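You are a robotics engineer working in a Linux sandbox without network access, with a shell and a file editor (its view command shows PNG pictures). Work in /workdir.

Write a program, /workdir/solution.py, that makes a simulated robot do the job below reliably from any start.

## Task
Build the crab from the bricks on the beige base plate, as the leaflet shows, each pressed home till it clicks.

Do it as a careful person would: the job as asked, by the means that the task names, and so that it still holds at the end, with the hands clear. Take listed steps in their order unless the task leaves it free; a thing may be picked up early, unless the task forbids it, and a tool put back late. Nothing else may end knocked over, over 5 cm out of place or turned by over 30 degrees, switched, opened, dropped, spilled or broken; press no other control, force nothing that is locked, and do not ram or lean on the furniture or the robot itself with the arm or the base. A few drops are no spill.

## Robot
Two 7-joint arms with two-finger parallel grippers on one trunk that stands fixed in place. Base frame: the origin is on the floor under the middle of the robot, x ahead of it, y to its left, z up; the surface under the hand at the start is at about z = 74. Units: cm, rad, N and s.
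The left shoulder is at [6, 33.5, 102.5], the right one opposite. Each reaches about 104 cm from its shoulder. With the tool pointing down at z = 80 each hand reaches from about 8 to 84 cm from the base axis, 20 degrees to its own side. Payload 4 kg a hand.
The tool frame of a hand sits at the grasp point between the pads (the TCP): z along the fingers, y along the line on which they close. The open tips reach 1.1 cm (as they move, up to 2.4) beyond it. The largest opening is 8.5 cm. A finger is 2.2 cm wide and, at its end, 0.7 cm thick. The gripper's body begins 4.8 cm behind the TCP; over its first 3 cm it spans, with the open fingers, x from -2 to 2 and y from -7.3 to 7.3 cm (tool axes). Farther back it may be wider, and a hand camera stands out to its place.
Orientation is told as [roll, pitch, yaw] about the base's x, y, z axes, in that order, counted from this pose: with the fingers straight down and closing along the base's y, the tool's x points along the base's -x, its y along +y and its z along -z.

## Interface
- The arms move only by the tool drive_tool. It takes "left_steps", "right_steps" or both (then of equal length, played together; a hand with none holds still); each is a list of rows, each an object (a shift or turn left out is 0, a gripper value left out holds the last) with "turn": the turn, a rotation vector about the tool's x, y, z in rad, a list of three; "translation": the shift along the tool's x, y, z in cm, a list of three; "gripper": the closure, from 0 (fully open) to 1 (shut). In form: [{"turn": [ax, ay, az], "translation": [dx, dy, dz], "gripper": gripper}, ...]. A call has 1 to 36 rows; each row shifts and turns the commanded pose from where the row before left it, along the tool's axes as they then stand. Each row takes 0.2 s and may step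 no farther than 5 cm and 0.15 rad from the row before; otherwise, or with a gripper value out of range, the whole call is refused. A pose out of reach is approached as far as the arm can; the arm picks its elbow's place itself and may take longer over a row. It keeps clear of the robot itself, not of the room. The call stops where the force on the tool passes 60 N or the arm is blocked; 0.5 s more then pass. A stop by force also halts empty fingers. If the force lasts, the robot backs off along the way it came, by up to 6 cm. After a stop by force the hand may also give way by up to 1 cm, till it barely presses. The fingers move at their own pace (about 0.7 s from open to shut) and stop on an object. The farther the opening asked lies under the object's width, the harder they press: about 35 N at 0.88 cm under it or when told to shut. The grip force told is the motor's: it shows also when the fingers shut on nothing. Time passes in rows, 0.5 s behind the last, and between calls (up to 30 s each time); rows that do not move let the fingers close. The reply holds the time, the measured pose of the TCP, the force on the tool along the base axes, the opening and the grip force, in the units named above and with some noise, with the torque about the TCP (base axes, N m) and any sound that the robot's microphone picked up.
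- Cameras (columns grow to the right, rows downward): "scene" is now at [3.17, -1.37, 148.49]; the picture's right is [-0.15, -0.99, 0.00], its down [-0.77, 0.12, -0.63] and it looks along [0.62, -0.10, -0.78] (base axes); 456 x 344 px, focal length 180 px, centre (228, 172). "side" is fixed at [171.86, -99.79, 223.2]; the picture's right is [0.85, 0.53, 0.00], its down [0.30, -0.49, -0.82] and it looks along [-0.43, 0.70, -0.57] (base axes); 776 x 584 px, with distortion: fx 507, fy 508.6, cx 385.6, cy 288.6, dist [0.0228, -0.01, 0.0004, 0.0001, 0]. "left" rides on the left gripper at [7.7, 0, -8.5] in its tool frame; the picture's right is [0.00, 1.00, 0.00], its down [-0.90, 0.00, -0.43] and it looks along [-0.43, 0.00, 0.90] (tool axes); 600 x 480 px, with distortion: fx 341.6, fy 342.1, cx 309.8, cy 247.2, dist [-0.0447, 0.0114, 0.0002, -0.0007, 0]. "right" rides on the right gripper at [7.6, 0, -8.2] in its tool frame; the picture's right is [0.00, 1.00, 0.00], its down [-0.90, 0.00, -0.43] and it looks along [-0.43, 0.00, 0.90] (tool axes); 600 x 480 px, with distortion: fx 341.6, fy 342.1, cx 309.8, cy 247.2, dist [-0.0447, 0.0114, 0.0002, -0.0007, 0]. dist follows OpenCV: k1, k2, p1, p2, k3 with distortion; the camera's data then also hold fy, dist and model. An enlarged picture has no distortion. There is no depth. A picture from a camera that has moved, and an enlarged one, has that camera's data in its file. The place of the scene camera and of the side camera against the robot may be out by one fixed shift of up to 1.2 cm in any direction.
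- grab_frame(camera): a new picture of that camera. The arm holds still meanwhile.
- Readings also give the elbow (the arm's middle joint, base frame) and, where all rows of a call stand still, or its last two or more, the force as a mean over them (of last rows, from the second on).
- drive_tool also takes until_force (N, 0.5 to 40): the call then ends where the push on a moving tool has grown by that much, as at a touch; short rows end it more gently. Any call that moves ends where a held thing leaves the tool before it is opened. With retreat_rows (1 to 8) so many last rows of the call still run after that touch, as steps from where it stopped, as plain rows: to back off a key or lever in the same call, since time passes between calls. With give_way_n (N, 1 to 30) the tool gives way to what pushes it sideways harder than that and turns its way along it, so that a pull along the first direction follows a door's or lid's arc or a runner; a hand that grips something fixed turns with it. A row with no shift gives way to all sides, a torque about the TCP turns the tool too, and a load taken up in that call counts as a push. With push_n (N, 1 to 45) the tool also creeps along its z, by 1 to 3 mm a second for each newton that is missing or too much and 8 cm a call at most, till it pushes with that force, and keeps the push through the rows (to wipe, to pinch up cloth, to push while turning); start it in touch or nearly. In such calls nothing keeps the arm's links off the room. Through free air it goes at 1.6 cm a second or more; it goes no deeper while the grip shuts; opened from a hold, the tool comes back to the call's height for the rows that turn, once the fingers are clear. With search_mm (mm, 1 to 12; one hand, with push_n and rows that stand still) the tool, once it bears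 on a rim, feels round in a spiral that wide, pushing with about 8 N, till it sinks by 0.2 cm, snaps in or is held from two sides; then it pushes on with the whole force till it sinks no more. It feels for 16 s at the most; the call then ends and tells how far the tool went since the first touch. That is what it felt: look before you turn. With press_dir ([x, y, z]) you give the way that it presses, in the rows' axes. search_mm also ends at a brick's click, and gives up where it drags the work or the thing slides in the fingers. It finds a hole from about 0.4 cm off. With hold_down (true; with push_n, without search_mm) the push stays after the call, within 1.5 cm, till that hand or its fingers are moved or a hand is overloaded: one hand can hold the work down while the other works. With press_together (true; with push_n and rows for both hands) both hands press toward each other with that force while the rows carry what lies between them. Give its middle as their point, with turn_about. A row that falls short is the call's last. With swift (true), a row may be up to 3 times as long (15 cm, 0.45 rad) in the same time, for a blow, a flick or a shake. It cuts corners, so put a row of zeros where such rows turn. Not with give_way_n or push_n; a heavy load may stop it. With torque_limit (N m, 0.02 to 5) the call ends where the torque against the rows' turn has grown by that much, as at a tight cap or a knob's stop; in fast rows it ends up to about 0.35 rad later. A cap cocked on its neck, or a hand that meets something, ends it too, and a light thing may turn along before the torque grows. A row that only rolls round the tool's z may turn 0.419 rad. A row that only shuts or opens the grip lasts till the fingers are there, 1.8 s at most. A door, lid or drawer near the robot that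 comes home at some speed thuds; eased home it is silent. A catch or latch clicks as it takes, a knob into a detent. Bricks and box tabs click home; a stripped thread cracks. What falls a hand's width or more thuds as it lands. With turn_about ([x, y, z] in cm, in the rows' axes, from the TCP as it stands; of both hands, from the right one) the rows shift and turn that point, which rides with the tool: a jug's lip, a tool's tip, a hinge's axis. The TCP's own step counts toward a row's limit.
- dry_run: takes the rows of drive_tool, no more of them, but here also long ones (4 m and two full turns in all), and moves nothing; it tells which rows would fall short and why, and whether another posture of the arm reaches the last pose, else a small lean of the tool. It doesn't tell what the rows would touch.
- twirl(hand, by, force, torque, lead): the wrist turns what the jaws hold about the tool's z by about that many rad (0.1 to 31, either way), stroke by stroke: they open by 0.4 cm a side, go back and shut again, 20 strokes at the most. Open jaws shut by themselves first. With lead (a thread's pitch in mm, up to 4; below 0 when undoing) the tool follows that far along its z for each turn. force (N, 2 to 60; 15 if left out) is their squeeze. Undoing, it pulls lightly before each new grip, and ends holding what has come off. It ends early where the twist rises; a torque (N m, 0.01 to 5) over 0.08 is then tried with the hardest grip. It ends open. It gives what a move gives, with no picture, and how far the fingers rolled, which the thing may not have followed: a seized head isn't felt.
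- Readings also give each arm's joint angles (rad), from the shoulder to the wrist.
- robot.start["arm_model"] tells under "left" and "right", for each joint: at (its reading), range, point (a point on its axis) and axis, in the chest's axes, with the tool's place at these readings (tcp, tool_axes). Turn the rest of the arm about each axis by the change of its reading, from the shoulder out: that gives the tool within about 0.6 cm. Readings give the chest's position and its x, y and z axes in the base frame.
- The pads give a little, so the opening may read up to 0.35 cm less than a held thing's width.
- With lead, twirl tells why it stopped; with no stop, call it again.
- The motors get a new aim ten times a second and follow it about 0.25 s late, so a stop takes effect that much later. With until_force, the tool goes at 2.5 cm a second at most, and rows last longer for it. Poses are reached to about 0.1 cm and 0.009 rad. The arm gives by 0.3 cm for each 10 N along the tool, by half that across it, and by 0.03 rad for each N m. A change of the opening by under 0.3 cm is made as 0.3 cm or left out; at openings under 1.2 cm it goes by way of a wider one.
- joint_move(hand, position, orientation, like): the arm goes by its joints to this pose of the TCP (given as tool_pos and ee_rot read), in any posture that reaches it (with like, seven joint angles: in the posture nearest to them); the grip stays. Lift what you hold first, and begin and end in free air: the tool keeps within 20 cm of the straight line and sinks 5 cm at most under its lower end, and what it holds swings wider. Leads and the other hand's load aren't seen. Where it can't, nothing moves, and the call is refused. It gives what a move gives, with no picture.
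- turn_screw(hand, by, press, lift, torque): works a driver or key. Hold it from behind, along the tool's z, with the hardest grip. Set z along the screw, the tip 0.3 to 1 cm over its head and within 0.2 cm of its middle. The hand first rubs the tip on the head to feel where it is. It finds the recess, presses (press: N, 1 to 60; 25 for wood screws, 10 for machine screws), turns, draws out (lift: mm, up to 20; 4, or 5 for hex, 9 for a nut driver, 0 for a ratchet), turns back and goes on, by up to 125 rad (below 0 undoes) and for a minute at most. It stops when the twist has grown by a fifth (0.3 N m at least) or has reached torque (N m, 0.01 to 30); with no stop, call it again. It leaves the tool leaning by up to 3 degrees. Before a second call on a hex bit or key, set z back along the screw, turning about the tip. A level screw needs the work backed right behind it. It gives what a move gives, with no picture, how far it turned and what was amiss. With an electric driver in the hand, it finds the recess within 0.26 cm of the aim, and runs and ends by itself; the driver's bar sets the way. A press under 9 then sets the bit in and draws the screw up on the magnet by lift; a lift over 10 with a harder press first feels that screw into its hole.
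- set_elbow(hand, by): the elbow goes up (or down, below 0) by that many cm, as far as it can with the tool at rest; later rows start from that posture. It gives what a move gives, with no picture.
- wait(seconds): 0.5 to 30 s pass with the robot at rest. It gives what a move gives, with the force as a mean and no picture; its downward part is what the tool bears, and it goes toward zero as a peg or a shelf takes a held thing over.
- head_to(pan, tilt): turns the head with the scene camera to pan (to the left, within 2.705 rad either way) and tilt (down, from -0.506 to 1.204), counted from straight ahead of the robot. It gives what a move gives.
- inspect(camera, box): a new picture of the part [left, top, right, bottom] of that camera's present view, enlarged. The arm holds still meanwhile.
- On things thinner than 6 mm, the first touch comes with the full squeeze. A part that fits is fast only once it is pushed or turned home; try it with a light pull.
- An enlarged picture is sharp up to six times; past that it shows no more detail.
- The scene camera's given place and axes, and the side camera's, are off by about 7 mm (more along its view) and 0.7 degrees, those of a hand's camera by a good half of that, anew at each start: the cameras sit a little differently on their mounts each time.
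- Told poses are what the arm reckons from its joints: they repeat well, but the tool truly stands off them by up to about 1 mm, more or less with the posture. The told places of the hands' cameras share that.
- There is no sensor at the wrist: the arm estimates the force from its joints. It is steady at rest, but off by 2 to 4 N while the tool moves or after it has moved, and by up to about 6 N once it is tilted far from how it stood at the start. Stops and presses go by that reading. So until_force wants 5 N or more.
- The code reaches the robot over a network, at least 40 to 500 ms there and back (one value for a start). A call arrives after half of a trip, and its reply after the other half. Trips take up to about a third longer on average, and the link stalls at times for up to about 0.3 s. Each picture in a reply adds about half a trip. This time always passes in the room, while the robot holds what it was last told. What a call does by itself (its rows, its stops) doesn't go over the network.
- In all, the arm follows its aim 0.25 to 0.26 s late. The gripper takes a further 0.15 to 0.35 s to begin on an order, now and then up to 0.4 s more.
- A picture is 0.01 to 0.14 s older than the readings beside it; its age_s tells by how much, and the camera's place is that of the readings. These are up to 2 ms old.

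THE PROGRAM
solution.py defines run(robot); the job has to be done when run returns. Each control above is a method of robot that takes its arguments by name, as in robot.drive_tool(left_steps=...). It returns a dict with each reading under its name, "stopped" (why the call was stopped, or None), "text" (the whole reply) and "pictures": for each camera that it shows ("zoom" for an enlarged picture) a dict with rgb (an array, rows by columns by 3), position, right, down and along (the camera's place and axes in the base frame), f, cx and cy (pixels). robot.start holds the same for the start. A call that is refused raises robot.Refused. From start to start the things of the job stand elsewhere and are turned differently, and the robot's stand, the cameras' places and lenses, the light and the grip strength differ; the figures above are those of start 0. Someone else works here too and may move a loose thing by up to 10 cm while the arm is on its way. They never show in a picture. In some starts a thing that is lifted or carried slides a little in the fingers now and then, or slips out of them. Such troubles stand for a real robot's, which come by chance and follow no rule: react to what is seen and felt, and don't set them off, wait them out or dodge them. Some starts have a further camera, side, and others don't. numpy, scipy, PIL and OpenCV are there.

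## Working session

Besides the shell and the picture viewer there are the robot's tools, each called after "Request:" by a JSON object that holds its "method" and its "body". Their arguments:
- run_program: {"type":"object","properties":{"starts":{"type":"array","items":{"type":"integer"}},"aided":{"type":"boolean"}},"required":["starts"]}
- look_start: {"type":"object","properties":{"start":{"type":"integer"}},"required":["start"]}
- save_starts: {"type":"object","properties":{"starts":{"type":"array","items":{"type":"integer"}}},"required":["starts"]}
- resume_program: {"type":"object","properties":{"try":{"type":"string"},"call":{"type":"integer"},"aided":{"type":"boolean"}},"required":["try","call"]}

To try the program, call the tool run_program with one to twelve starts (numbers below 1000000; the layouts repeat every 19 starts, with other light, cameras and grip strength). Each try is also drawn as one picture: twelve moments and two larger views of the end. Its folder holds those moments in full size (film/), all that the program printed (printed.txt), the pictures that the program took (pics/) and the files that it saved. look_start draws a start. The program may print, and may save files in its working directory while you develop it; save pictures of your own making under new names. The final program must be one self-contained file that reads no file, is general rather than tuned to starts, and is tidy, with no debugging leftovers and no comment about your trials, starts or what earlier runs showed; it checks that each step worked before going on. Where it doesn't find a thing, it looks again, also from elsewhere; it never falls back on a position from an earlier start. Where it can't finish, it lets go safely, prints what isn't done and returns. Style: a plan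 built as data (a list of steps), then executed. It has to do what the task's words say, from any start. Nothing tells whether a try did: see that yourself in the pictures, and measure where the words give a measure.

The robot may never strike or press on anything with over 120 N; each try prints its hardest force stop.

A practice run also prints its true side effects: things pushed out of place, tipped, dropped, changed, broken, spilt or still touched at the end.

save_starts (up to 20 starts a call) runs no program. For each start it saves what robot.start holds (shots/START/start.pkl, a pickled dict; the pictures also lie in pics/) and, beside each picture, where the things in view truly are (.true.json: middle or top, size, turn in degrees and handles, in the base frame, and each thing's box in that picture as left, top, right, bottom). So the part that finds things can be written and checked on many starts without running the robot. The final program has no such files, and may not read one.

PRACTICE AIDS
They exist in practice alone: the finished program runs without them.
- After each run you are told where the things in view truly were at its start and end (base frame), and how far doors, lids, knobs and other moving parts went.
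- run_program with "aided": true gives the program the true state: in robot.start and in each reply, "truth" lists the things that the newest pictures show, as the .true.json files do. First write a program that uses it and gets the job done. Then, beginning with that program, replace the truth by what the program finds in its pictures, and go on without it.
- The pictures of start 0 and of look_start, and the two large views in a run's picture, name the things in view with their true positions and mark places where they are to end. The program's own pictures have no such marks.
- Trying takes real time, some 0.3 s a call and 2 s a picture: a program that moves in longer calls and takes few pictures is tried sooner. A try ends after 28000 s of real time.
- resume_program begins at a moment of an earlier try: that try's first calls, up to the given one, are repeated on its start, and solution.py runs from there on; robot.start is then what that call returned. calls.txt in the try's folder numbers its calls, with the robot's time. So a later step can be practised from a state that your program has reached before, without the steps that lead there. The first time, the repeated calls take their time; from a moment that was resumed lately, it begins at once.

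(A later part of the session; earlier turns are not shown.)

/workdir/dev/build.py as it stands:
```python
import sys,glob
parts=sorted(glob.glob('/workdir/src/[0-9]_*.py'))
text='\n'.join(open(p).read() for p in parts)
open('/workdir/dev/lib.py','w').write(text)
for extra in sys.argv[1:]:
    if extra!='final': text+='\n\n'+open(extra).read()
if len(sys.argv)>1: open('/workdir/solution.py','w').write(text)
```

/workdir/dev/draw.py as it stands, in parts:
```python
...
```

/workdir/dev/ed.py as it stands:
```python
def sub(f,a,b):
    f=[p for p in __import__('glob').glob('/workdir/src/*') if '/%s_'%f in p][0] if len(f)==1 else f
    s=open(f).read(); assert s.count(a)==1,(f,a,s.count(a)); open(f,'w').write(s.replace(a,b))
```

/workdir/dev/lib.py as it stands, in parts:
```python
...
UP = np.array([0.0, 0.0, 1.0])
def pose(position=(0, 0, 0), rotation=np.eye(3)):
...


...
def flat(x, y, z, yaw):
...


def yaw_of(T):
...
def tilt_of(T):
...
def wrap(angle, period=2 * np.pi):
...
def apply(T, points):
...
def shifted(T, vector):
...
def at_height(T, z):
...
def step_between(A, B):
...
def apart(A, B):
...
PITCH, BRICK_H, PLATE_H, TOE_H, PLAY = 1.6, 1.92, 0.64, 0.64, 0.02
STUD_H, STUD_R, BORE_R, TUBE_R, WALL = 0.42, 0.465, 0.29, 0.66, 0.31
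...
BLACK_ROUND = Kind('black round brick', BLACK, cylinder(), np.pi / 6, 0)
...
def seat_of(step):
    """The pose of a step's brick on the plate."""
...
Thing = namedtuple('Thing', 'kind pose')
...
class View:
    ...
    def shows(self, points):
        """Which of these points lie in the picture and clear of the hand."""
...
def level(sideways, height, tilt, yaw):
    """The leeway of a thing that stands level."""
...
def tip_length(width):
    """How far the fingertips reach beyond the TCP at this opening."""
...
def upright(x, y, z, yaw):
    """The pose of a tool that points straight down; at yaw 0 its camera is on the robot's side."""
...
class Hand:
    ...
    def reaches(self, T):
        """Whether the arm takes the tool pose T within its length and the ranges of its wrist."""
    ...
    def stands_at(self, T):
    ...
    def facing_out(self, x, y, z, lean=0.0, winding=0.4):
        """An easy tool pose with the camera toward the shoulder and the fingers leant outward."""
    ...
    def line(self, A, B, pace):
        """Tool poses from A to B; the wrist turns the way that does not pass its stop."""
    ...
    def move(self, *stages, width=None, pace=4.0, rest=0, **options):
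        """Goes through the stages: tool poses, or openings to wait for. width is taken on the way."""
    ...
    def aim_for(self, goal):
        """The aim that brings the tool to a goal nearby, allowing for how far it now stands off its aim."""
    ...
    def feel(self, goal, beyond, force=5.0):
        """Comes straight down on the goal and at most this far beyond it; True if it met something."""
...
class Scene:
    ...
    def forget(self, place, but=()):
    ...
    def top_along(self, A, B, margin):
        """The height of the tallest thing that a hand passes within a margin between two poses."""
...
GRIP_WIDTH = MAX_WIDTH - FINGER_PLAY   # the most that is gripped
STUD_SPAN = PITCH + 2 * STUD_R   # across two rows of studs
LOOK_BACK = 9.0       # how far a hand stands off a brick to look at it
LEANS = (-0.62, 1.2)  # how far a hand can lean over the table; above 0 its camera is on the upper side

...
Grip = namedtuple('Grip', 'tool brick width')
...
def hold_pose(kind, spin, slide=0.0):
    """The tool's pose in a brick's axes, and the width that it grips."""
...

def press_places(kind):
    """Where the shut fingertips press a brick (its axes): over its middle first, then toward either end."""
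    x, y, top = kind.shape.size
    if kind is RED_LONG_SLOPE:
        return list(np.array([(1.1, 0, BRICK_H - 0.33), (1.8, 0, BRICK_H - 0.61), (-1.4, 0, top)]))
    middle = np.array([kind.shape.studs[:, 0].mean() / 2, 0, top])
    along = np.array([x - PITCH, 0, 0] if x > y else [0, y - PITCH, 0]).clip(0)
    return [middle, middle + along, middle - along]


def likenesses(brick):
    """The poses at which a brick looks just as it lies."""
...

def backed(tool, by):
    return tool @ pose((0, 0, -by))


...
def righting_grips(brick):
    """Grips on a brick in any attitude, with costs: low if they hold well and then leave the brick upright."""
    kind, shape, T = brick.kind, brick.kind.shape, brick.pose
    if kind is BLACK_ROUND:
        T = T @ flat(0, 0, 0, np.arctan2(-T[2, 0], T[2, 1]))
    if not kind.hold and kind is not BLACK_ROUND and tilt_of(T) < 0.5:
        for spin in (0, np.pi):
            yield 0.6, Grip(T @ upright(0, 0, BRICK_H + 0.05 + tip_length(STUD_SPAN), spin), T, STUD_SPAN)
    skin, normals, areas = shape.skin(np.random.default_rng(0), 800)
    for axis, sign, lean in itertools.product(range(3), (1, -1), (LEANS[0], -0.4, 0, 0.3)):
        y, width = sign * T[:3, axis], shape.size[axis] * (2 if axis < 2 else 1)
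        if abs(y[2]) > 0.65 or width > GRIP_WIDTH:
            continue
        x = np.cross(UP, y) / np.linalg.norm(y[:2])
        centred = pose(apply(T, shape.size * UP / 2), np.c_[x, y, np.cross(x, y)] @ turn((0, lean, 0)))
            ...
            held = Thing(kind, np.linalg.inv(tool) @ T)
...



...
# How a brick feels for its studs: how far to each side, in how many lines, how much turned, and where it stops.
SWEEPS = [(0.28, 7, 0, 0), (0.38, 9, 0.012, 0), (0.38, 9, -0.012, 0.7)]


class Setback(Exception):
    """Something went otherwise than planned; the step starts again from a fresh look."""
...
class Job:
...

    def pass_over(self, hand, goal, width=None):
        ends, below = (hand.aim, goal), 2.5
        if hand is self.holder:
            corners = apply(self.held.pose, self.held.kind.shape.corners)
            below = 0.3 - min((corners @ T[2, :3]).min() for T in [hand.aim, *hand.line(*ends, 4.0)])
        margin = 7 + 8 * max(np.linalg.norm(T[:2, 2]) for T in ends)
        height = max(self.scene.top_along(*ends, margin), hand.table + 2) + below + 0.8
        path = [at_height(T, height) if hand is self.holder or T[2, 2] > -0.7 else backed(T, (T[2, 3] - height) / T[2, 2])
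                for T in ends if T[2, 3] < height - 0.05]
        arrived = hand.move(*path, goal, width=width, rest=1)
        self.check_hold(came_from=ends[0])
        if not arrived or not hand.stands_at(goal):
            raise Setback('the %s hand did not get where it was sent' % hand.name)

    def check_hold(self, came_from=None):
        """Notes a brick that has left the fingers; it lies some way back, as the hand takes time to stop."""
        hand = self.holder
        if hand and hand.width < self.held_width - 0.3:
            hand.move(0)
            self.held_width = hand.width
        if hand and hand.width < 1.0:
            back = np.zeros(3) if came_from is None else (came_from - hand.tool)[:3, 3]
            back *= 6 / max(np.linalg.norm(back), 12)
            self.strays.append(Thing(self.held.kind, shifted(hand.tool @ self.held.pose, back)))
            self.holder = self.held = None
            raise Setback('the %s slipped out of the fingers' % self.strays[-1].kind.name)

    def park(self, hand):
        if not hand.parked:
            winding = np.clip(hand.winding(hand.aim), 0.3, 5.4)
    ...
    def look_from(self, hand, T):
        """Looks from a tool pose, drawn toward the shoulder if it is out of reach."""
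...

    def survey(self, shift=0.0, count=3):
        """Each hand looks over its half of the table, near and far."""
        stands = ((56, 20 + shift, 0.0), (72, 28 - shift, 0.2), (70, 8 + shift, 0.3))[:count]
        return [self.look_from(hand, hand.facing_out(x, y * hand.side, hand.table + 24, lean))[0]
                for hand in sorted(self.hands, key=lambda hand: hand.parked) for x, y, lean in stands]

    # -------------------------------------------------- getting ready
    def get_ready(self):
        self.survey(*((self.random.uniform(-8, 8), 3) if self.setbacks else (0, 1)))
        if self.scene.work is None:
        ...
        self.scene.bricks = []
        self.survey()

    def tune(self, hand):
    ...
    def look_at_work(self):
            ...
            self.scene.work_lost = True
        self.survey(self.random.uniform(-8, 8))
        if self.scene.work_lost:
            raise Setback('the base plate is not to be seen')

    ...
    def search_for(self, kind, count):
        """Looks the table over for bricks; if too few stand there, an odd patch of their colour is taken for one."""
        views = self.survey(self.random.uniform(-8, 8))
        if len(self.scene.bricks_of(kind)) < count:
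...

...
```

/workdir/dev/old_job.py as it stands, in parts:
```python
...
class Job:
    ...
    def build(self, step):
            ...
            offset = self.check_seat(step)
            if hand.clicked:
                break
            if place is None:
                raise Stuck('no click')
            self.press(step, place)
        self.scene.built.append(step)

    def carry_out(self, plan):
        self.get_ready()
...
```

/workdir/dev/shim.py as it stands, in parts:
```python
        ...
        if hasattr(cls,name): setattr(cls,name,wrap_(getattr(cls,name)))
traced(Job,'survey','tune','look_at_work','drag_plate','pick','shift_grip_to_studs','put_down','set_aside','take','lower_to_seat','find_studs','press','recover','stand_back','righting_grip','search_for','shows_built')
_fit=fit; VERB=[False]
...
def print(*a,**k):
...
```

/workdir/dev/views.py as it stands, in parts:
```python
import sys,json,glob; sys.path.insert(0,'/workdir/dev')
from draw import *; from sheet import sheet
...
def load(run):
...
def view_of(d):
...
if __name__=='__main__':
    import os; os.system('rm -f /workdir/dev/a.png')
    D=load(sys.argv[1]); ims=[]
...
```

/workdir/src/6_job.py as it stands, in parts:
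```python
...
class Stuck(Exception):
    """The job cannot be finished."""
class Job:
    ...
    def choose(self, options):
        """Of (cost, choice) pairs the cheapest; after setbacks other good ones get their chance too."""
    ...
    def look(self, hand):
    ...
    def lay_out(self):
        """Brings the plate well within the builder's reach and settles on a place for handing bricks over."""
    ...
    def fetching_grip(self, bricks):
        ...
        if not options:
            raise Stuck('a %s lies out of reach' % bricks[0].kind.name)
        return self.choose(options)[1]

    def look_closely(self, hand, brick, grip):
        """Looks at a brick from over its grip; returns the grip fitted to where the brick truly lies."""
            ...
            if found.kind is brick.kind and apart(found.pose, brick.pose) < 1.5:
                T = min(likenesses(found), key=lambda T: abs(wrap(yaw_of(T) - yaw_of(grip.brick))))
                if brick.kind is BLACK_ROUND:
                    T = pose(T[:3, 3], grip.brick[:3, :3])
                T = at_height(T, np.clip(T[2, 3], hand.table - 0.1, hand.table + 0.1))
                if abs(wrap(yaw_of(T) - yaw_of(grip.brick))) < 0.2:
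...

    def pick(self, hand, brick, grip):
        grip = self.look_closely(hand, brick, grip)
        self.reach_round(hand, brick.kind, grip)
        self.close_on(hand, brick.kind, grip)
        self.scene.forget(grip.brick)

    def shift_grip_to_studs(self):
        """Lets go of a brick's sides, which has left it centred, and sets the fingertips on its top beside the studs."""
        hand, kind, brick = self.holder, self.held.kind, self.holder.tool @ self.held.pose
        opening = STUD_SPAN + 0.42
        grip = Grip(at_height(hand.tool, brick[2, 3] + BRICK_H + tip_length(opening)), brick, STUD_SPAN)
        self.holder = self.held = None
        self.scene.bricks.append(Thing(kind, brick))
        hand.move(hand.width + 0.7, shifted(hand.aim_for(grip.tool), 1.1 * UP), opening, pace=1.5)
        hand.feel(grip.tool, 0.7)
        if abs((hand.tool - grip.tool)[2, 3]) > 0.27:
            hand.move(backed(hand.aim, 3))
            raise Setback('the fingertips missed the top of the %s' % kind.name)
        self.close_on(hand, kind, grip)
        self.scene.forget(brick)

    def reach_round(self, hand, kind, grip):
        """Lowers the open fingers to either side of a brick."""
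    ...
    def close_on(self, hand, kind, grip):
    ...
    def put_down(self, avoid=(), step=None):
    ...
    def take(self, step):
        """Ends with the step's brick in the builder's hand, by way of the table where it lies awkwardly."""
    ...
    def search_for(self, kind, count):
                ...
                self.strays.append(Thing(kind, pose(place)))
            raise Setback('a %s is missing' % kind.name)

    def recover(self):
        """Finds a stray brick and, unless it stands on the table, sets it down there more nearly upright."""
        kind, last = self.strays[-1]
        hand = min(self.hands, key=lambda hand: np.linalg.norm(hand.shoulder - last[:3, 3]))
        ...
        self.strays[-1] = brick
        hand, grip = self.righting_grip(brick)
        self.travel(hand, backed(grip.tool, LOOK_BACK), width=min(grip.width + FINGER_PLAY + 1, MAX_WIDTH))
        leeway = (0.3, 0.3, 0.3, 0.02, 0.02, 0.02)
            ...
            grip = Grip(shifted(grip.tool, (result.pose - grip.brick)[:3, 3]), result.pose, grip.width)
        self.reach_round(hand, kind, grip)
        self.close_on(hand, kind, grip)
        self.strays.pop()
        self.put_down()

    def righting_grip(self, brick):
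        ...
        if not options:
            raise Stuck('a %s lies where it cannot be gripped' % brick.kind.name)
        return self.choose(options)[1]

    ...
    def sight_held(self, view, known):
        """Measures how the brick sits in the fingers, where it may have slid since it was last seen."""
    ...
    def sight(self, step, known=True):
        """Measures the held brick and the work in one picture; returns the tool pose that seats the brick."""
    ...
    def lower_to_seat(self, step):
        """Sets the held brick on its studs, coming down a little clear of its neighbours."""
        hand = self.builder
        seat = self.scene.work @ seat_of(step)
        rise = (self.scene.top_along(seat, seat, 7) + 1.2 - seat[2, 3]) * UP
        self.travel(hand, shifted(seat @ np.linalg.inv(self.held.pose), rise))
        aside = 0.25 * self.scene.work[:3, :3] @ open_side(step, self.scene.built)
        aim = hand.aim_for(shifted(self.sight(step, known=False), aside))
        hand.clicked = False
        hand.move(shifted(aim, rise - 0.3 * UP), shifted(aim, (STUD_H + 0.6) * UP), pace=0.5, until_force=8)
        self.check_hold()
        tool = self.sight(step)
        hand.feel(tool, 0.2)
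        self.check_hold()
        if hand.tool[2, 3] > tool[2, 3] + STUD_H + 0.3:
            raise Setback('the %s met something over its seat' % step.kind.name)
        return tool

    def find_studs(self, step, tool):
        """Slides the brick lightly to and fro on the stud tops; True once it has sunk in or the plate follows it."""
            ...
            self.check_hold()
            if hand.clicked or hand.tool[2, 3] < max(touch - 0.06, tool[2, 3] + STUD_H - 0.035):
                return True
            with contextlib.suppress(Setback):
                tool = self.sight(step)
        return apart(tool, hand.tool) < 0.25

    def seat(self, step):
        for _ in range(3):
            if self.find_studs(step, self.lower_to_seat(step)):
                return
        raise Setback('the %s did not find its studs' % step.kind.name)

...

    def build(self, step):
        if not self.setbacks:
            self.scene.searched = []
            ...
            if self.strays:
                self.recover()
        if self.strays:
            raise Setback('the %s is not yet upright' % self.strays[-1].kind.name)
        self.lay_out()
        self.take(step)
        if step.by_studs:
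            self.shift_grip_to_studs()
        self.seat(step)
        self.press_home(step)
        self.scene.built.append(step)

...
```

```bash
cd /workdir && echo ---- 12; dev/S 694 730 runs/024_start12 | cut -c1-150
```

```text
---- 12
.694 1386 l 9 [58.99 8.57 80.56] [.001 -.005 -1.571] F [1.5 .3 1.3] w 1.56 19.2 stops so far: 2
.695 1389 l 13 [59.05 8.44 77.14] [.001 -.005 -1.571] F [1.3 .8 1.0] w 1.56 19.5 touch stops so far: 2
.696 1391 l 4 [59.02 8.53 80.17] [.001 -.005 -1.571] F [.3 -.8 .9] w 2.89 .0 stops so far: 2
> pick right black round(59.05 8.45 74.11 y90.0 t.0) grip(59.05 8.45 77.18 y-.0 t.0)w1.52 #696 1986s
.697 1394 l 11 [49.98 35.99 94.21] [.0 .004 -1.072] F [.9 .9 2.2] w 2.89 .0 stops so far: 2
.698 1399 r 19 [58.83 8.5 85.97] [.005 .001 -3.141] F [-.5 -.2 -1.4] w 3.88 .1 stops so far: 2
 saw #699 3 of 2 plate (60.01 -5.98 74.10 y-103.7 t.1)
.700 1401 r 4 [58.9 8.49 79.43] [.003 .003 -3.14] F [-.4 .8 .5] w 2.89 .0 stops so far: 2
.701 1403 r 6 [58.98 8.45 77.13] [.003 .003 -3.14] F [-1.3 1.1 .8] w 2.89 .0 stops so far: 2
.702 1404 r 1 [58.98 8.45 77.12] [.003 .003 -3.14] F [-1.2 1.6 .6] w 1.56 19.9 stops so far: 2
> lower_to_seat step12[18] #702 1996s
.703 1406 r 6 [59.63 -3.43 85.12] [-.002 .009 2.906] F [-.8 1.2 .3] w 1.56 19.5 stops so far: 2
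 fit black round (59.61 -3.36 82.12 y-13.5 t.3) d [.025 -.111 -.005 -0. -.002 -0. ] o.83 e17
 fit black round (59.63 -3.38 82.11 y-13.5 t1.4) d [.044 -.123 -.013 -.005 -.021 -0. ] o.87 e19
 fit black round (59.74 -3.27 82.02 y-13.5 t4.3) d [.119 -.153 -.107 -.017 -.07 -0. ] o.42 e-1
 fit black round (59.69 -3.40 82.25 y-13.5 t.9) d [.136 -.007 .124 .005 .018 0. ] o.88 e18
 fit beige base plate (59.91 -5.98 74.11 y-103.7 t.0) d [.146 -.003 .067 -0. -0. 0. ] o.76 e1287
 fit beige base plate (59.91 -5.98 74.11 y-103.7 t.0) d [-0. 0. -0. 0. -0. -0.] o.76 e1286
.705 1408 r 2 [59.66 -3.32 84.5] [-.002 .0 2.899] F [-.1 .4 1.5] w 1.56 19.8 stops so far: 2
 fit black round (59.62 -3.25 81.49 y-13.9 t.2) d [.001 -.006 0. -0. -0. -0. ] o.83 e17
 fit black round (59.65 -3.27 81.49 y-13.9 t.9) d [.027 -.019 .001 -.005 -.019 -0. ] o.88 e21
 fit beige base plate (59.89 -5.97 74.09 y-103.7 t.0) d [-.016 .008 -.019 0. 0. -.001] o.75 e1225
.707 1410 r 4 [59.69 -3.28 83.93] [-.002 .0 2.899] F [-.3 .9 1.6] w 1.56 19.5 touch stops so far: 2
< lower_to_seat (59.64 -3.33 83.55 y-13.7 t.0)
> find_studs step12[18] (59.64 -3.33 83.55 y-13.7 t.0) #707 2007s
.708 1415 r 24 [59.62 -3.2 83.93] [.006 -.004 2.909] F [-.6 1.0 4.0] w 1.56 19.6 stops so far: 2
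< find_studs True
.709 1417 r 4 [59.6 -3.21 83.92] [-.002 .003 2.91] F [.6 1.6 11.8] w 1.56 20.2 stops so far: 2
.710 1418 r 4 [59.53 -3.22 83.53] [.005 -.003 2.912] F [2.3 2.8 16.2] w 1.56 19.7 stops so far: 2
.711 1419 r 2 [59.6 -3.26 83.63] [.01 -.009 2.911] F [.2 .0 .2] w 1.56 19.7 stops so far: 2
> stand_back step12[18] #711 2039s
.712 1421 r 3 [59.56 -3.19 86.13] [.01 -.007 2.911] F [.1 1.6 .1] w 2.49 .0 stops so far: 2
.713 1422 r 4 [59.63 -3.26 88.63] [.01 -.007 2.911] F [-.9 2.0 1.2] w 5.97 .1 stops so far: 2
 fit beige base plate (59.64 -6.07 74.08 y-103.5 t.0) d [.001 -.095 .035 -0. 0. .004] o.74 e1495
 fit beige base plate (59.64 -6.07 74.08 y-103.5 t.0) d [0. 0. 0. -0. 0. 0.] o.74 e1493
 fit black round (59.65 -3.88 80.48 y-13.5 t1.0) d [.23 -.335 -0. -.016 -.007 0. ] o.43 e-1
< stand_back [.301 -.272 -0. -.014 -.011 0. ]
!! trying again as the black round did not go home
== state 714 built 18
> recover #714 2044s
.715 1425 r 7 [59.38 -3.54 89.08] [.005 -.002 2.094] F [-.8 .8 .4] w 8.51 .1 stops so far: 2
 saw #716 1 of 1 plate (59.64 -6.06 74.08 y-103.5 t.0)
.717 1430 r 16 [59.41 -3.59 89.09] [.003 -.005 -2.086] F [-1.6 .2 .1] w 8.51 .2 stops so far: 2
 saw #718 1 of 1 plate (59.68 -6.03 74.10 y-103.5 t.1)
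.719 1435 r 17 [59.39 -3.58 89.09] [-.005 .002 .009] F [-.3 -.3 .1] w 8.51 .1 stops so far: 2
 saw #720 1 of 1 plate (59.64 -5.98 74.08 y-103.5 t.1)
 stray black round(59.61 -3.31 80.93 y141.0 t25.6) [-.05 .43 .9 ]
> righting_grip black round(59.61 -3.31 80.93 y141.0 t25.6) #720 2063s
< righting_grip [left,grip(59.89 -2.89 84.16 y-123.6 t.0)w1.52]
.721 1446 r 10 [50.06 -36.02 94.33] [-.003 .0 -.555] F [-.2 1.4 1.0] w 8.51 .0 stops so far: 2
.722 1453 l 32 [59.89 -2.9 93.08] [.005 -.003 .986] F [1.4 .2 1.4] w 3.88 .1 stops so far: 2
.724 1455 l 4 [59.77 -2.8 86.05] [.005 -.003 .988] F [1.2 -.1 .8] w 2.89 .1 stops so far: 2
.725 1456 l 5 [59.87 -2.84 83.88] [.0 .004 .979] F [.8 .3 1.6] w 2.89 .0 stops so far: 2
.726 1458 l 1 [59.9 -2.87 83.94] [-.002 .004 .979] F [1.5 -.1 2.2] w 1.6 20.0 stops so far: 2
> put_down #726 2082s
.727 1460 l 8 [60.06 8.87 80.27] [.003 -.443 1.042] F [.8 .2 1.9] w 1.6 19.6 stops so far: 2
.728 1464 l 12 [60.03 8.59 77.15] [.0 -.435 1.053] F [2.1 .6 1.8] w 1.56 19.6 touch stops so far: 2
.729 1466 l 5 [59.0 6.86 81.42] [-.002 -.435 1.053] F [1.6 .9 .8] w 2.89 .0 stops so far: 2
== state 729 built 18
> take step12[18] #729 2093s
> pick right black round(60.47 9.36 74.11 y150.3 t.0) grip(60.47 9.36 77.18 y.3 t.0)w1.52 #729 2093s
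.730 1469 l 11 [50.0 35.98 94.17] [-.003 .0 1.569] F [.9 -.4 1.2] w 2.89 .1 stops so far: 2
```

```bash
cd /workdir && echo ---- 12; dev/S 190 228 runs/024_start12 | grep -v '^\.\|fit ' | cut -c1-150; grep -n "red 2x3" runs/024_start12/log.txt | grep '> pick' | cut -c1-120; echo; grep -h -A4 '> shift_grip' runs/022_start*/log.txt runs/024_start*/log.txt | grep '^    \.' | head -12 | cut -c1-110
```

```text
---- 12
> stand_back step4[4] #190 474s
< stand_back [.009 -0. .043 -.002 -.016 -0. ]
== state 193 built 5
> take step4[5] #193 478s
> search_for red 2x3 sloped 1 #193 478s
> survey -2.83 #193 478s
 saw #195 4 of 14 plate (59.95 -9.53 74.08 y-106.0 t.1)
 saw #197 3 of 14
 saw #199 3 of 14
 saw #202 10 of 14 plate (60.10 -9.57 74.14 y-105.9 t.1)
 saw #204 3 of 14
 saw #206 2 of 14
< survey [view#195,view#197,view#199,view#202]
!! trying again as a red 2x3 sloped is missing
== state 206 built 5
> recover #206 508s
 saw #209 2 of 15
 saw #211 2 of 15
 saw #213 3 of 15
 stray red 2x3 sloped(54.74 -51.07 74.14 y-122.8 t.5) [0. -.01 1. ]
 truth {'centre': [54.8 -51.1 75.2] 'yaw': -123.0 'tilt': 0 'foot_top_z': [74.0 76.3]}
== state 213 built 5
> take step4[5] #213 535s
> pick right red 2x3 sloped(54.74 -51.07 74.05 y-122.8 t.0) grip(55.06 -50.57 77.03 y57.2 t.0)w3.16 #213 535s
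 saw #215 1 of 15
> lower_to_seat step4[5] #218 552s
< lower_to_seat (58.54 -14.40 77.70 y73.9 t.3)
> find_studs step4[5] (58.54 -14.40 77.70 y73.9 t.3) #223 563s
< find_studs True
> stand_back step4[5] #228 585s
201:> pick right red 2x3 sloped brick(63.76 -48.37 74.04 y-104.3 t0.1) grip(63.91 -47.78 77.02 y75.7 t0.1)w3.16 #124 316
236:> pick right red 2x3 sloped brick(79.01 -29.43 74.00 y86.9 t0.1) grip(78.84 -30.04 76.98 y-93.1 t3.4)w3.16 #141 363s
246:> pick right red 2x3 sloped brick(69.05 -24.06 74.05 y90.2 t0.0) grip(69.05 -24.66 77.03 y-89.8 t0.0)w3.16 #149 381s
281:> pick left red 2x3 sloped brick(79.21 19.79 74.11 y-96.0 t0.1) grip(79.09 20.42 77.08 y-96.0 t4.6)w3.16 #166 416s
292:> pick right red 2x3 sloped brick(63.64 5.02 74.11 y-149.9 t0.0) grip(64.15 5.32 77.09 y30.1 t0.0)w3.16 #175 436s
358:> pick right red 2x3 sloped brick(54.74 -51.07 74.05 y-122.8 t0.0) grip(55.06 -50.57 77.03 y57.2 t0.0)w3.16 #213 535

    .305 618 r 4 [55.53, 3.09, 79.27] [-0.002, 0.002, -1.581] F [1.4, 0.6, 0.9] w 2.95 0.0 
    .306 620 r 6 [55.67, 3.1, 78.15] [-0.002, 0.0, -1.581] F [1.4, 0.4, 2.1] w 2.95 1.1 the force on the tool 
    .307 621 r 1 [55.65, 3.07, 78.26] [0.0, 0.002, -1.581] F [0.9, 0.8, 4.1] w 2.52 35.2 
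    .341 681 r 4 [70.13, -25.5, 79.35] [0.0, -0.007, -1.579] F [-0.9, 0.1, -0.4] w 2.95 0.1 
    .342 683 r 7 [70.14, -25.49, 78.14] [-0.001, -0.007, -1.579] F [-1.5, 0.2, 0.6] w 2.95 0.7 the force on th
    .343 684 r 1 [70.15, -25.45, 78.26] [0.0, -0.007, -1.579] F [-0.9, 0.5, 2.2] w 2.52 33.3 
    .317 649 r 4 [64.62, -32.61, 79.42] [0.004, 0.003, -1.499] F [-1.1, -0.6, 0.2] w 2.9 0.2 
    .318 651 r 7 [64.84, -32.69, 78.24] [0.002, 0.003, -1.499] F [-2.0, 0.4, 0.0] w 2.97 0.4 the force on the 
    .319 652 r 1 [64.77, -32.66, 78.31] [0.002, 0.002, -1.499] F [-1.2, 1.3, 1.3] w 2.52 37.1 
    .344 693 r 4 [70.28, -33.15, 79.32] [0.0, 0.001, -1.459] F [-1.0, -0.4, -0.9] w 2.9 0.0 
    .345 695 r 6 [70.25, -33.13, 78.19] [0.0, 0.001, -1.459] F [-1.6, 1.0, 1.4] w 2.97 0.6 the force on the to
    .346 697 r 1 [70.29, -33.13, 78.32] [0.002, 0.001, -1.459] F [-2.2, 0.8, 2.4] w 2.52 36.2 
```

```bash
cd /workdir && cat > dev/t23.py <<'E'
import sys; sys.path.insert(0,'/workdir/dev')
from views import *
D=load('/workdir/runs/024_start12')
d=D[195]; v=view_of(d); print(v.f,v.centre,v.labels.shape, d.keys())
class H(Hand):
    def __init__(s,side): s.side=side; s.shoulder=np.array([6,33.5*side,102.5])
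def cover(stands):
    img=np.zeros((140*4,80*4),np.uint8)
    ys,xs=np.mgrid[:560,:320]/4+0; pts=np.dstack([xs+35,ys-75,np.full(xs.shape,75.)]).reshape(-1,3)
    for side in (1,-1):
        h=H(side)
        for x,y,z,lean in stands:
            T=h.facing_out(x,y*side,74+z,lean); v.camera=T@d['mount']
            img+=v.shows(pts).reshape(img.shape).astype(np.uint8)*60
    img=cv2.cvtColor(img,cv2.COLOR_GRAY2RGB)
    for y in range(-70,65,10): cv2.line(img,(0,(y+75)*4),(320,(y+75)*4),(0,0,160)); cv2.putText(img,str(y),(0,(y+75)*4),0,.35,(0,255,255))
    for x in (48,60,80,100): cv2.line(img,((x-35)*4,0),((x-35)*4,560),(0,0,160))
    return img
base=[(56,20,24,0),(72,28,24,.2),(70,8,24,.3)]
cv2.imwrite('dev/a.png',np.hstack([cover(base),cover(base+[(54,34,32,0)]),cover([(56,20,24,0),(60,34,30,.1),(72,24,24,.2),(70,4,24,.3)])]))
E
python dev/t23.py; python - <<'E'
import glob,json,numpy as np
P=[]
for f in glob.glob('/workdir/shots/*/pics/*scene.true.json')+glob.glob('/workdir/shots/*/pics/*side.true.json'):
    for t in json.load(open(f)) if isinstance(json.load(open(f)),list) else json.load(open(f))['things']:
        P.append((t['name'],*(t.get('centre') or t.get('middle') or [0,0,0])))
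import collections
for n in sorted({p[0] for p in P}):
    a=np.array([p[1:] for p in P if p[0]==n]); print(n,len(a),a.min(0),a.max(0))
E
```

```text
327.4 [309.2 246.8] (479, 600) dict_keys(['n', 'name', 'width', 'table', 'mount', 'corr', 'built', 'work', 'held', 'file'])
beige base plate 38 [ 65.8 -14.6  74.5] [75.  -8.3 74.5]
orange two-by-four brick 76 [52.7 -1.3 75.2] [86.6 12.  75.2]
orange two-by-two sloped brick 76 [ 52.8 -36.2  75.2] [78.6 22.6 75.2]
red two-by-four brick 38 [78.6 17.8 75.2] [91.5 28.8 75.2]
red two-by-four sloped brick 38 [62.5 15.3 75.2] [71.7 31.2 75.2]
red two-by-six brick 114 [ 52.1 -34.4  75.2] [83.6 17.  75.2]
red two-by-three sloped brick 152 [ 53.5 -54.   75.2] [87.8 21.8 75.2]
white two-by-four brick 76 [64.5  2.1 75.2] [84.8 30.3 75.2]
```

View /workdir/dev/a.png

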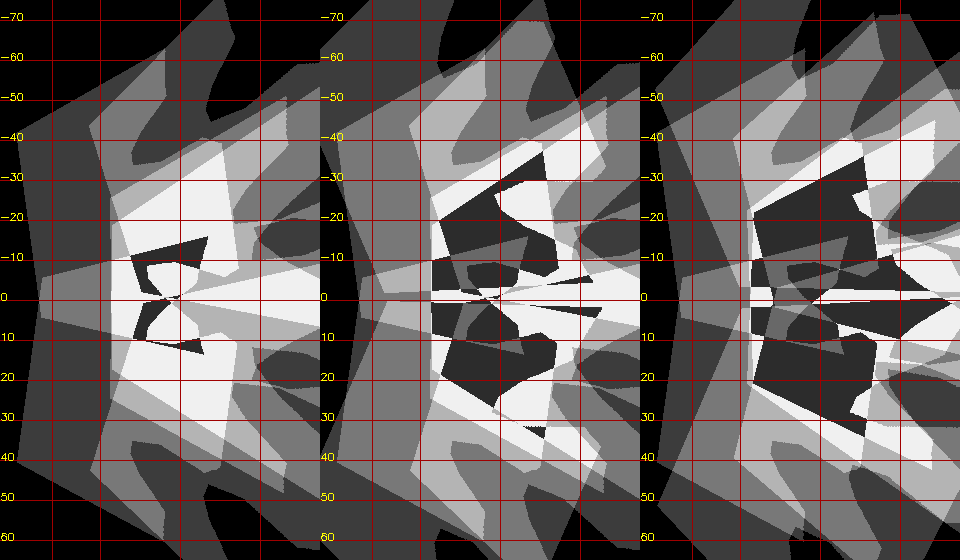

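```bash
cd /workdir && cp -r src dev/src_024 && python - <<'E'
import sys; sys.path.insert(0,'dev')
from ed import sub
sub('6','''    def survey(self, shift=0.0, count=3):
        """Each hand looks over its half of the table, near and far."""
        stands = ((56, 20 + shift, 0.0), (72, 28 - shift, 0.2), (70, 8 + shift, 0.3))[:count]
        return [self.look_from(hand, hand.facing_out(x, y * hand.side, hand.table + 24, lean))[0]
                for hand in sorted(self.hands, key=lambda hand: hand.parked) for x, y, lean in stands]
''','''    def survey(self, stands=STANDS):
        """Each hand looks over its half of the table; after a setback, from other places."""
        shift = self.random.uniform(-8, 8) if self.setbacks else 0
        return [self.look_from(hand, hand.facing_out(x, (y + sway * shift) * hand.side, hand.table + z, lean))[0]
                for hand in sorted(self.hands, key=lambda hand: hand.parked) for x, y, z, lean, sway in stands]
''')
sub('6','''SWEEPS = [(0.28, 7, 0, 0), (0.38, 9, 0.012, 0), (0.38, 9, -0.012, 0.7)]
''','''SWEEPS = [(0.28, 7, 0, 0), (0.38, 9, 0.012, 0), (0.38, 9, -0.012, 0.7)]
# From where a hand surveys the table: ahead, to its own side, height, lean, and how far the place may vary.
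STANDS = [(54, 34, 32, 0.0, 0.3), (56, 20, 24, 0.0, 1), (72, 28, 24, 0.2, -1), (70, 8, 24, 0.3, 1)]
''')
sub('6',"self.survey(*((self.random.uniform(-8, 8), 3) if self.setbacks else (0, 1)))","self.survey(STANDS if self.setbacks else STANDS[1:2])")
sub('6',"        self.survey(self.random.uniform(-8, 8))\n        if self.scene.work_lost","        self.survey()\n        if self.scene.work_lost")
sub('6',"views = self.survey(self.random.uniform(-8, 8))","views = self.survey()")

sub('6','''    def pass_over(self, hand, goal, width=None):
        ends, below = (hand.aim, goal), 2.5
        if hand is self.holder:
            corners = apply(self.held.pose, self.held.kind.shape.corners)
            below = 0.3 - min((corners @ T[2, :3]).min() for T in [hand.aim, *hand.line(*ends, 4.0)])
        margin = 7 + 8 * max(np.linalg.norm(T[:2, 2]) for T in ends)
        height = max(self.scene.top_along(*ends, margin), hand.table + 2) + below + 0.8
        path = [at_height(T, height) if hand is self.holder or T[2, 2] > -0.7 else backed(T, (T[2, 3] - height) / T[2, 2])
                for T in ends if T[2, 3] < height - 0.05]
        arrived = hand.move(*path, goal, width=width, rest=1)
        self.check_hold(came_from=ends[0])
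        if not arrived or not hand.stands_at(goal):
            raise Setback('the %s hand did not get where it was sent' % hand.name)
''','''    def pass_over(self, hand, goal, width=None):
        start = hand.aim
        path = self.carrying_path(goal) if hand is self.holder else self.empty_path(hand, goal)
        arrived = hand.move(*path, goal, width=width, pace=4.5, rest=1)
        self.check_hold(came_from=start)
        if not arrived or not hand.stands_at(goal):
            raise Setback('the %s hand did not get where it was sent' % hand.name)

    def ceiling(self, hand, A, B):
        """The height that the fingers and their load keep above between two tool poses."""
        margin = 7 + 8 * max(np.linalg.norm(T[:2, 2]) for T in (A, B))
        return max(self.scene.top_along(A, B, margin), hand.table + 2) + 1

    def empty_path(self, hand, goal):
        """Open fingers leave and come along their own axis, unless they lie nearly level."""
        height = self.ceiling(hand, hand.aim, goal) + 2.3
        return [at_height(T, height) if T[2, 2] > -0.7 else backed(T, (T[2, 3] - height) / T[2, 2])
                for T in (hand.aim, goal) if T[2, 3] < height - 0.05]

    def carrying_path(self, goal):
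        """A brick is carried no higher than it must be, so that it would not fall far."""
        hand = self.holder
        poses = [hand.aim, *hand.line(hand.aim, goal, 4.0)]
        corners = apply(self.held.pose, self.held.kind.shape.corners)
        below = 0.1 - min((corners @ T[2, :3]).min() for T in poses)
        needs = [self.ceiling(hand, A, B) + below for A, B in zip(poses[:1] + poses, poses[1:] + poses[-1:])]
        heights = np.minimum(np.maximum.accumulate(needs), np.maximum.accumulate(needs[::-1])[::-1])
        return [at_height(T, height) for T, height in zip(poses, heights)]
''')
E
grep -n "top_along" src/*
```

```text
src/4_scene.py:116:    def top_along(self, A, B, margin):
src/6_job.py:55:        return max(self.scene.top_along(A, B, margin), hand.table + 2) + 1
src/6_job.py:509:        rise = (self.scene.top_along(seat, seat, 7) + 1.2 - seat[2, 3]) * UP
```

```bash
cd /workdir && python - <<'E'
import sys; sys.path.insert(0,'dev')
from ed import sub
sub('6',"margin = 7 + 8 * max(np.linalg.norm(T[:2, 2]) for T in (A, B))","margin = 7.5 + 8 * max(np.linalg.norm(T[:2, 2]) for T in (A, B))")
sub('5','''STUD_SPAN = PITCH + 2 * STUD_R   # across two rows of studs
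''','''STUD_SPAN = PITCH + 2 * STUD_R         # across two rows of studs
STUD_OPENING = STUD_SPAN + 0.42        # clears the studs, yet lets the fingertips rest on the brick
''')
sub('5','''def press_places(kind):''','''def stud_hold_pose(spin):
    """The same for a grip on the studs."""
    return upright(0, 0, BRICK_H + tip_length(STUD_OPENING), spin), STUD_SPAN


def press_places(kind):''')
sub('5','''    if not kind.hold and kind is not BLACK_ROUND and tilt_of(T) < 0.5:
        for spin in (0, np.pi):
            yield 0.6, Grip(T @ upright(0, 0, BRICK_H + 0.05 + tip_length(STUD_SPAN), spin), T, STUD_SPAN)
''','''    if not kind.hold and kind is not BLACK_ROUND and tilt_of(T) < 0.3:
        for hold, width in map(stud_hold_pose, (0, np.pi)):
            yield 0.6, Grip(T @ hold, T, width)
''')
sub('5','''def backed(tool, by):''','''def nearest_likeness(brick, T):
    """That pose of the brick whose heading is nearest to T's."""
    if brick.kind is BLACK_ROUND:
        return brick.pose @ flat(0, 0, 0, yaw_of(T) - yaw_of(brick.pose))
    return min(likenesses(brick), key=lambda like: abs(wrap(yaw_of(like) - yaw_of(T))))


def lies_on(brick, seat):
    """Whether a brick is in its seat or rests on the studs right over it."""
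    offset = step_between(shifted(seat, STUD_H / 2 * UP), nearest_likeness(brick, seat))
    return (abs(offset) < (0.4, 0.4, STUD_H, 0.08, 0.08, 0.1)).all()


def backed(tool, by):''')
sub('6','''                T = min(likenesses(found), key=lambda T: abs(wrap(yaw_of(T) - yaw_of(grip.brick))))
                if brick.kind is BLACK_ROUND:
                    T = pose(T[:3, 3], grip.brick[:3, :3])
                T = at_height''','''                T = nearest_likeness(found, grip.brick)
                T = at_height''')
sub('6','''        grip = self.look_closely(hand, brick, grip)
        self.reach_round(hand, brick.kind, grip)
        self.close_on(hand, brick.kind, grip)
        self.scene.forget(grip.brick)
''','''        grip = self.look_closely(hand, brick, grip)
        self.grasp(hand, brick.kind, grip)
        self.scene.forget(grip.brick)
''')
sub('6','''        """Lets go of a brick's sides, which has left it centred, and sets the fingertips on its top beside the studs."""
        hand, kind, brick = self.holder, self.held.kind, self.holder.tool @ self.held.pose
        opening = STUD_SPAN + 0.42
        grip = Grip(at_height(hand.tool, brick[2, 3] + BRICK_H + tip_length(opening)), brick, STUD_SPAN)
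        self.holder = self.held = None
        self.scene.bricks.append(Thing(kind, brick))
        hand.move(hand.width + 0.7, shifted(hand.aim_for(grip.tool), 1.1 * UP), opening, pace=1.5)
        hand.feel(grip.tool, 0.7)
        if abs((hand.tool - grip.tool)[2, 3]) > 0.27:
            hand.move(backed(hand.aim, 3))
            raise Setback('the fingertips missed the top of the %s' % kind.name)
        self.close_on(hand, kind, grip)
        self.scene.forget(brick)
''','''        """Lets go of a brick's sides, which has left it centred, and takes it by the studs."""
        hand, kind, brick = self.holder, self.held.kind, self.holder.tool @ self.held.pose
        hold, width = stud_hold_pose(0)
        self.holder = self.held = None
        self.scene.bricks.append(Thing(kind, brick))
        hand.move(hand.width + 0.7)
        self.grasp(hand, kind, Grip(at_height(hand.tool, (brick @ hold)[2, 3]), brick, width))
        self.scene.forget(brick)

    def grasp(self, hand, kind, grip):
        reach = self.reach_for_studs if grip.width == STUD_SPAN else self.reach_round
        reach(hand, kind, grip)
        self.close_on(hand, kind, grip)

    def reach_for_studs(self, hand, kind, grip):
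        """Sets the fingertips on a brick's top, beside the studs."""
        hand.move(backed(hand.aim_for(grip.tool), 1.1), STUD_OPENING, pace=1.5)
        hand.feel(grip.tool, 0.7)
        if abs((hand.tool - grip.tool)[2, 3]) > 0.3:
            hand.move(backed(hand.aim, 3))
            raise Setback('the fingertips missed the top of the %s' % kind.name)
''')
sub('6','''    def recover(self):
        """Finds a stray brick and, unless it stands on the table, sets it down there more nearly upright."""
''','''    def recover(self, step):
        """Finds a stray brick and, unless it stands on the table, sets it down there more nearly upright.

        The step's own brick on its seat is only gripped, as the plate might come up with it.
        """
''')
sub('6','''        hand, grip = self.righting_grip(brick)
        self.travel''','''        in_place = self.grip_in_place(step, brick)
        hand, grip = (self.builder, in_place) if in_place else self.righting_grip(brick)
        self.travel''')
sub('6','''        self.reach_round(hand, kind, grip)
        self.close_on(hand, kind, grip)
        self.strays.pop()
        self.put_down()
''','''        self.grasp(hand, kind, grip)
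        self.strays.pop()
        if in_place:
            self.sight_held(hand.look(), known=False)
        else:
            self.put_down()

    def grip_in_place(self, step, brick):
        """The builder's grip for seating a brick that already lies on the step's seat, or None."""
        seat = self.scene.work @ seat_of(step)
        if brick.kind is not step.kind or len(self.strays) > 1 or not lies_on(brick, seat):
            return None
        T = flat(*brick.pose[:3, 3], yaw_of(nearest_likeness(brick, seat)))
        holds = [stud_hold_pose(spin) if step.by_studs else hold_pose(step.kind, spin) for spin in (0, np.pi)]
        return self.choose([(apart(T @ hold @ self.builder.mount, self.scene.work), Grip(T @ hold, T, width))
                            for hold, width in holds if self.builder.reaches(T @ hold)])[1]
''')
sub('6','''        """Sets the held brick on its studs, coming down a little clear of its neighbours."""''','''        """Brings the held brick close over its studs, a little clear of its neighbours."""''')
sub('6','''        hand.clicked = False
        hand.move(shifted(aim, rise - 0.3 * UP), shifted(aim, (STUD_H + 0.6) * UP), pace=0.5, until_force=8)
        self.check_hold()
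        tool = self.sight(step)
''','''        hand.move(shifted(aim, rise - 0.3 * UP), shifted(aim, (STUD_H + 0.6) * UP), pace=0.5, until_force=8)
        self.check_hold()

    def touch_down(self, step):
        """Sets the held brick on its studs; returns the tool pose that seats it."""
        hand = self.builder
        tool = self.sight(step)
''')
sub('6','''            if hand.clicked or hand.tool[2, 3] < max(touch - 0.06, tool[2, 3] + STUD_H - 0.035):
                return True
            with contextlib.suppress(Setback):
                tool = self.sight(step)
''','''            if hand.clicked:
                return True
            sunk = hand.tool[2, 3] < max(touch - 0.06, tool[2, 3] + STUD_H - 0.035)
            with contextlib.suppress(Setback):
                tool = self.sight(step)
            if sunk and apart(tool, hand.tool) < 0.18:
                return True
''')
sub('6','''        for _ in range(3):
            if self.find_studs(step, self.lower_to_seat(step)):
                return
''','''        hand = self.builder
        for attempt in range(3):
            hand.clicked = False
            if attempt or not lies_on(Thing(step.kind, hand.tool @ self.held.pose), self.scene.work @ seat_of(step)):
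                self.lower_to_seat(step)
            if self.find_studs(step, self.touch_down(step)):
                return
''')
sub('6','''    def build(self, step):
        if not self.setbacks:''','''    def put_in_order(self, step):
        """Mends what an earlier setback has left: a brick in the hand, a shifted plate, stray bricks."""
        if not self.setbacks:''')
sub('6','''                self.recover()
        if self.strays:
            raise Setback('the %s is not yet upright' % self.strays[-1].kind.name)
        self.lay_out()
        self.take(step)
        if step.by_studs:
            self.shift_grip_to_studs()
        self.seat(step)
''','''                self.recover(step)
        if self.strays:
            raise Setback('the %s is not yet upright' % self.strays[-1].kind.name)

    def build(self, step):
        self.put_in_order(step)
        if not self.holder:
            self.lay_out()
            self.take(step)
            if step.by_studs:
                self.shift_grip_to_studs()
        self.seat(step)
''')
sub('6',"raise Setback('a %s is missing' % kind.name)","raise Setback('one %s is missing' % kind.name)")
sub('6',"raise Stuck('a %s lies out of reach' % bricks[0].kind.name)","raise Stuck('the %s lies out of reach' % bricks[0].kind.name)")
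sub('6',"raise Stuck('a %s lies where it cannot be gripped' % brick.kind.name)","raise Stuck('the %s lies where it cannot be gripped' % brick.kind.name)")
E
python dev/build.py && sed -n '/def put_in_order/,/def persist/p' src/6_job.py; cat dev/resume.sh; cat dev/_resume.py | cut -c1-200 | head; cat dev/_hook.py | head -30
```

```text
    def put_in_order(self, step):
        """Mends what an earlier setback has left: a brick in the hand, a shifted plate, stray bricks."""
        if not self.setbacks:
            self.scene.searched = []
        elif self.holder or not self.strays:
            self.look_at_work()
        if self.holder:
            self.put_down(step=step if self.held.kind is step.kind else None)
        for _ in range(5):
            if self.strays:
                self.recover(step)
        if self.strays:
            raise Setback('the %s is not yet upright' % self.strays[-1].kind.name)

    def build(self, step):
        self.put_in_order(step)
        if not self.holder:
            self.lay_out()
            self.take(step)
            if step.by_studs:
                self.shift_grip_to_studs()
        self.seat(step)
        self.press_home(step)
        self.scene.built.append(step)

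    # -------------------------------------------------- the whole job

    def persist(self, action, *arguments):
#!/bin/bash
# usage: resume.sh runs/012_start6 CALL [extra.py]
cd /workdir
python - "$@" <<'P'
import sys,base64
open('/workdir/dev/_resume.py','w').write('RESUME=%r\nN0=%s\n'%(base64.b64encode(open('%s/state_%s.pkl'%(sys.argv[1],sys.argv[2]),'rb').read()),sys.argv[2]))
P
python dev/build.py dev/shim.py dev/_resume.py ${@:3}
RESUME=b'H4sICNsUN2sC/3N0YXRlXzMxMy5wa2wA7J0LfJTVmf9nRLFesFpdBMtqWm3UlnsQxAszRxRELopQEKFAgIQgkSiJIF4g4Y4JcslwSbiEbpX+bWvbFf9u6bYmqf3TWqFltWull5XWGtctVitbt7hW/s/3vO/ITDKX9515J5kkZz6fH8aZ9z3nmZnfnOdynvM
N0=313
def HOOK(job):
    self=job; step=PLAN[11]; hand=job.builder
    job.take(step)
    hand.move(shifted(hand.aim,1.0*UP),rest=2)
    VERB[0]=True
    for k in range(6):
        self.check_hold()
        self.sight_held(hand.look(),True); log('held',self.held.pose[:3,3].round(3),turn_vector((FINGERS_DOWN@self.held.pose)[:3,:3]).round(3))
        A=hand.aim
        if k<2: hand.move(rest=25)
        else: hand.move(nudged(A,np.array([-4,0,0,0,0,-0.7])),A,shifted(A,(0,0,1)),A,rest=2)
```

```bash
cd /workdir && sed -i "s/'search_for','shows_built')/'search_for','shows_built','touch_down','grip_in_place')/" dev/shim.py && echo "STOP=14" > dev/_stop.py && ls runs/024_start12/state_44* runs/024_start14/state_45* && bash dev/resume.sh runs/024_start12 445 dev/_stop.py && head -c 300 runs/024_start12/calls.txt
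```

```text
runs/024_start12/state_445.pkl
runs/024_start14/state_454.pkl
1 0.1 s grab_frame
2 0.3 s grab_frame
3 2.6 s drive_tool
4 4.1 s drive_tool
5 4.3 s inspect
6 8.4 s drive_tool
7 10.4 s drive_tool
8 10.5 s inspect
9 14.8 s drive_tool
10 17.9 s drive_tool
11 19.8 s drive_tool
12 19.9 s inspect
13 25.4 s drive_tool
14 25.6 s inspect
15 30.7 s drive_tool
16 30.9 s in
```

Request:
{"method": "resume_program", "body": {"try": "024_start12", "call": 445, "aided": true}}

```text
start 12: the program ran to its end; ended at 1052 s after 86 calls; force stops 0; side effects: none; picture: runs/025_start12/film.png
truly, at the start (base frame, cm): beige base plate middle [69.8, -8.3, 74.5], turned -105.0 degrees; white two-by-four brick middle [71.2, 25.7, 75.2], turned 83.0 degrees; white two-by-four brick middle [71.8, 10.2, 75.2], turned -92.0 degrees; red two-by-three sloped brick middle [54.8, -51.1, 75.2], turned -123.0 degrees; red two-by-three sloped brick middle [79.3, 19.7, 75.2], turned -97.0 degrees; red two-by-three sloped brick middle [78.9, -29.5, 75.2], turned 87.0 degrees; red two-by-three sloped brick middle [63.7, -48.4, 75.2], turned -105.0 degrees; orange two-by-four brick middle [81.3, 9.3, 75.2], turned -66.0 degrees; orange two-by-four brick middle [56.4, 8.8, 75.2], turned 95.0 degrees; orange two-by-two sloped brick middle [57.6, -24.3, 75.2], turned 98.0 degrees; orange two-by-two sloped brick middle [70.6, 16.8, 75.2], turned -86.0 degrees; red two-by-six brick middle [70.9, -33.8, 75.2], turned -96.0 degrees; red two-by-six brick middle [64.5, -34.1, 75.2], turned -86.0 degrees; red two-by-six brick middle [65.0, 16.5, 75.2], turned -99.0 degrees; red two-by-four brick middle [82.6, 28.6, 75.2], turned 76.0 degrees; red two-by-four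 sloped brick middle [63.0, 30.8, 75.2], turned 4.0 degrees
truly, at the end (base frame, cm): beige base plate middle [59.3, -8.7, 74.5], turned -106.0 degrees; white two-by-four brick middle [65.4, -10.5, 75.8], turned 74.0 degrees; white two-by-four brick middle [59.3, -8.7, 75.8], turned -106.0 degrees; red two-by-three sloped brick middle [57.7, -14.1, 75.8], turned -106.0 degrees; red two-by-three sloped brick middle [63.9, -15.9, 75.8], turned -106.0 degrees; red two-by-three sloped brick middle [60.8, -3.3, 75.8], turned 74.0 degrees; red two-by-three sloped brick middle [67.0, -5.1, 75.8], turned 74.0 degrees; orange two-by-four brick middle [53.3, -12.0, 75.8], turned -16.0 degrees; orange two-by-four brick middle [56.0, -2.8, 75.8], turned 164.0 degrees; orange two-by-two sloped brick middle [54.4, -2.3, 77.7], turned 164.0 degrees; orange two-by-two sloped brick middle [51.8, -11.6, 77.7], turned 164.0 degrees; red two-by-six brick middle [61.5, -12.7, 77.7], turned -16.0 degrees; red two-by-six brick middle [62.3, -9.6, 77.7], turned -16.0 degrees; red two-by-six brick middle [63.2, -6.5, 77.7], turned 164.0 degrees; red two-by-four brick middle [63.9, -10.1, 79.7], turned -16.0 degrees; red two-by-four sloped brick middle [63.0, 30.8, 75.2], turned 4.0 degrees
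trying again, as the red 2x6 brick has slid in the fingers
not done: the red 2x4 sloped brick of step 10
not done: the red 2x4 sloped brick of step 10
not done: the white 2x2 brick of step 11
not done: the white 2x2 brick of step 11
not done: the black round brick of step 12
not done: the black round brick of step 12
```

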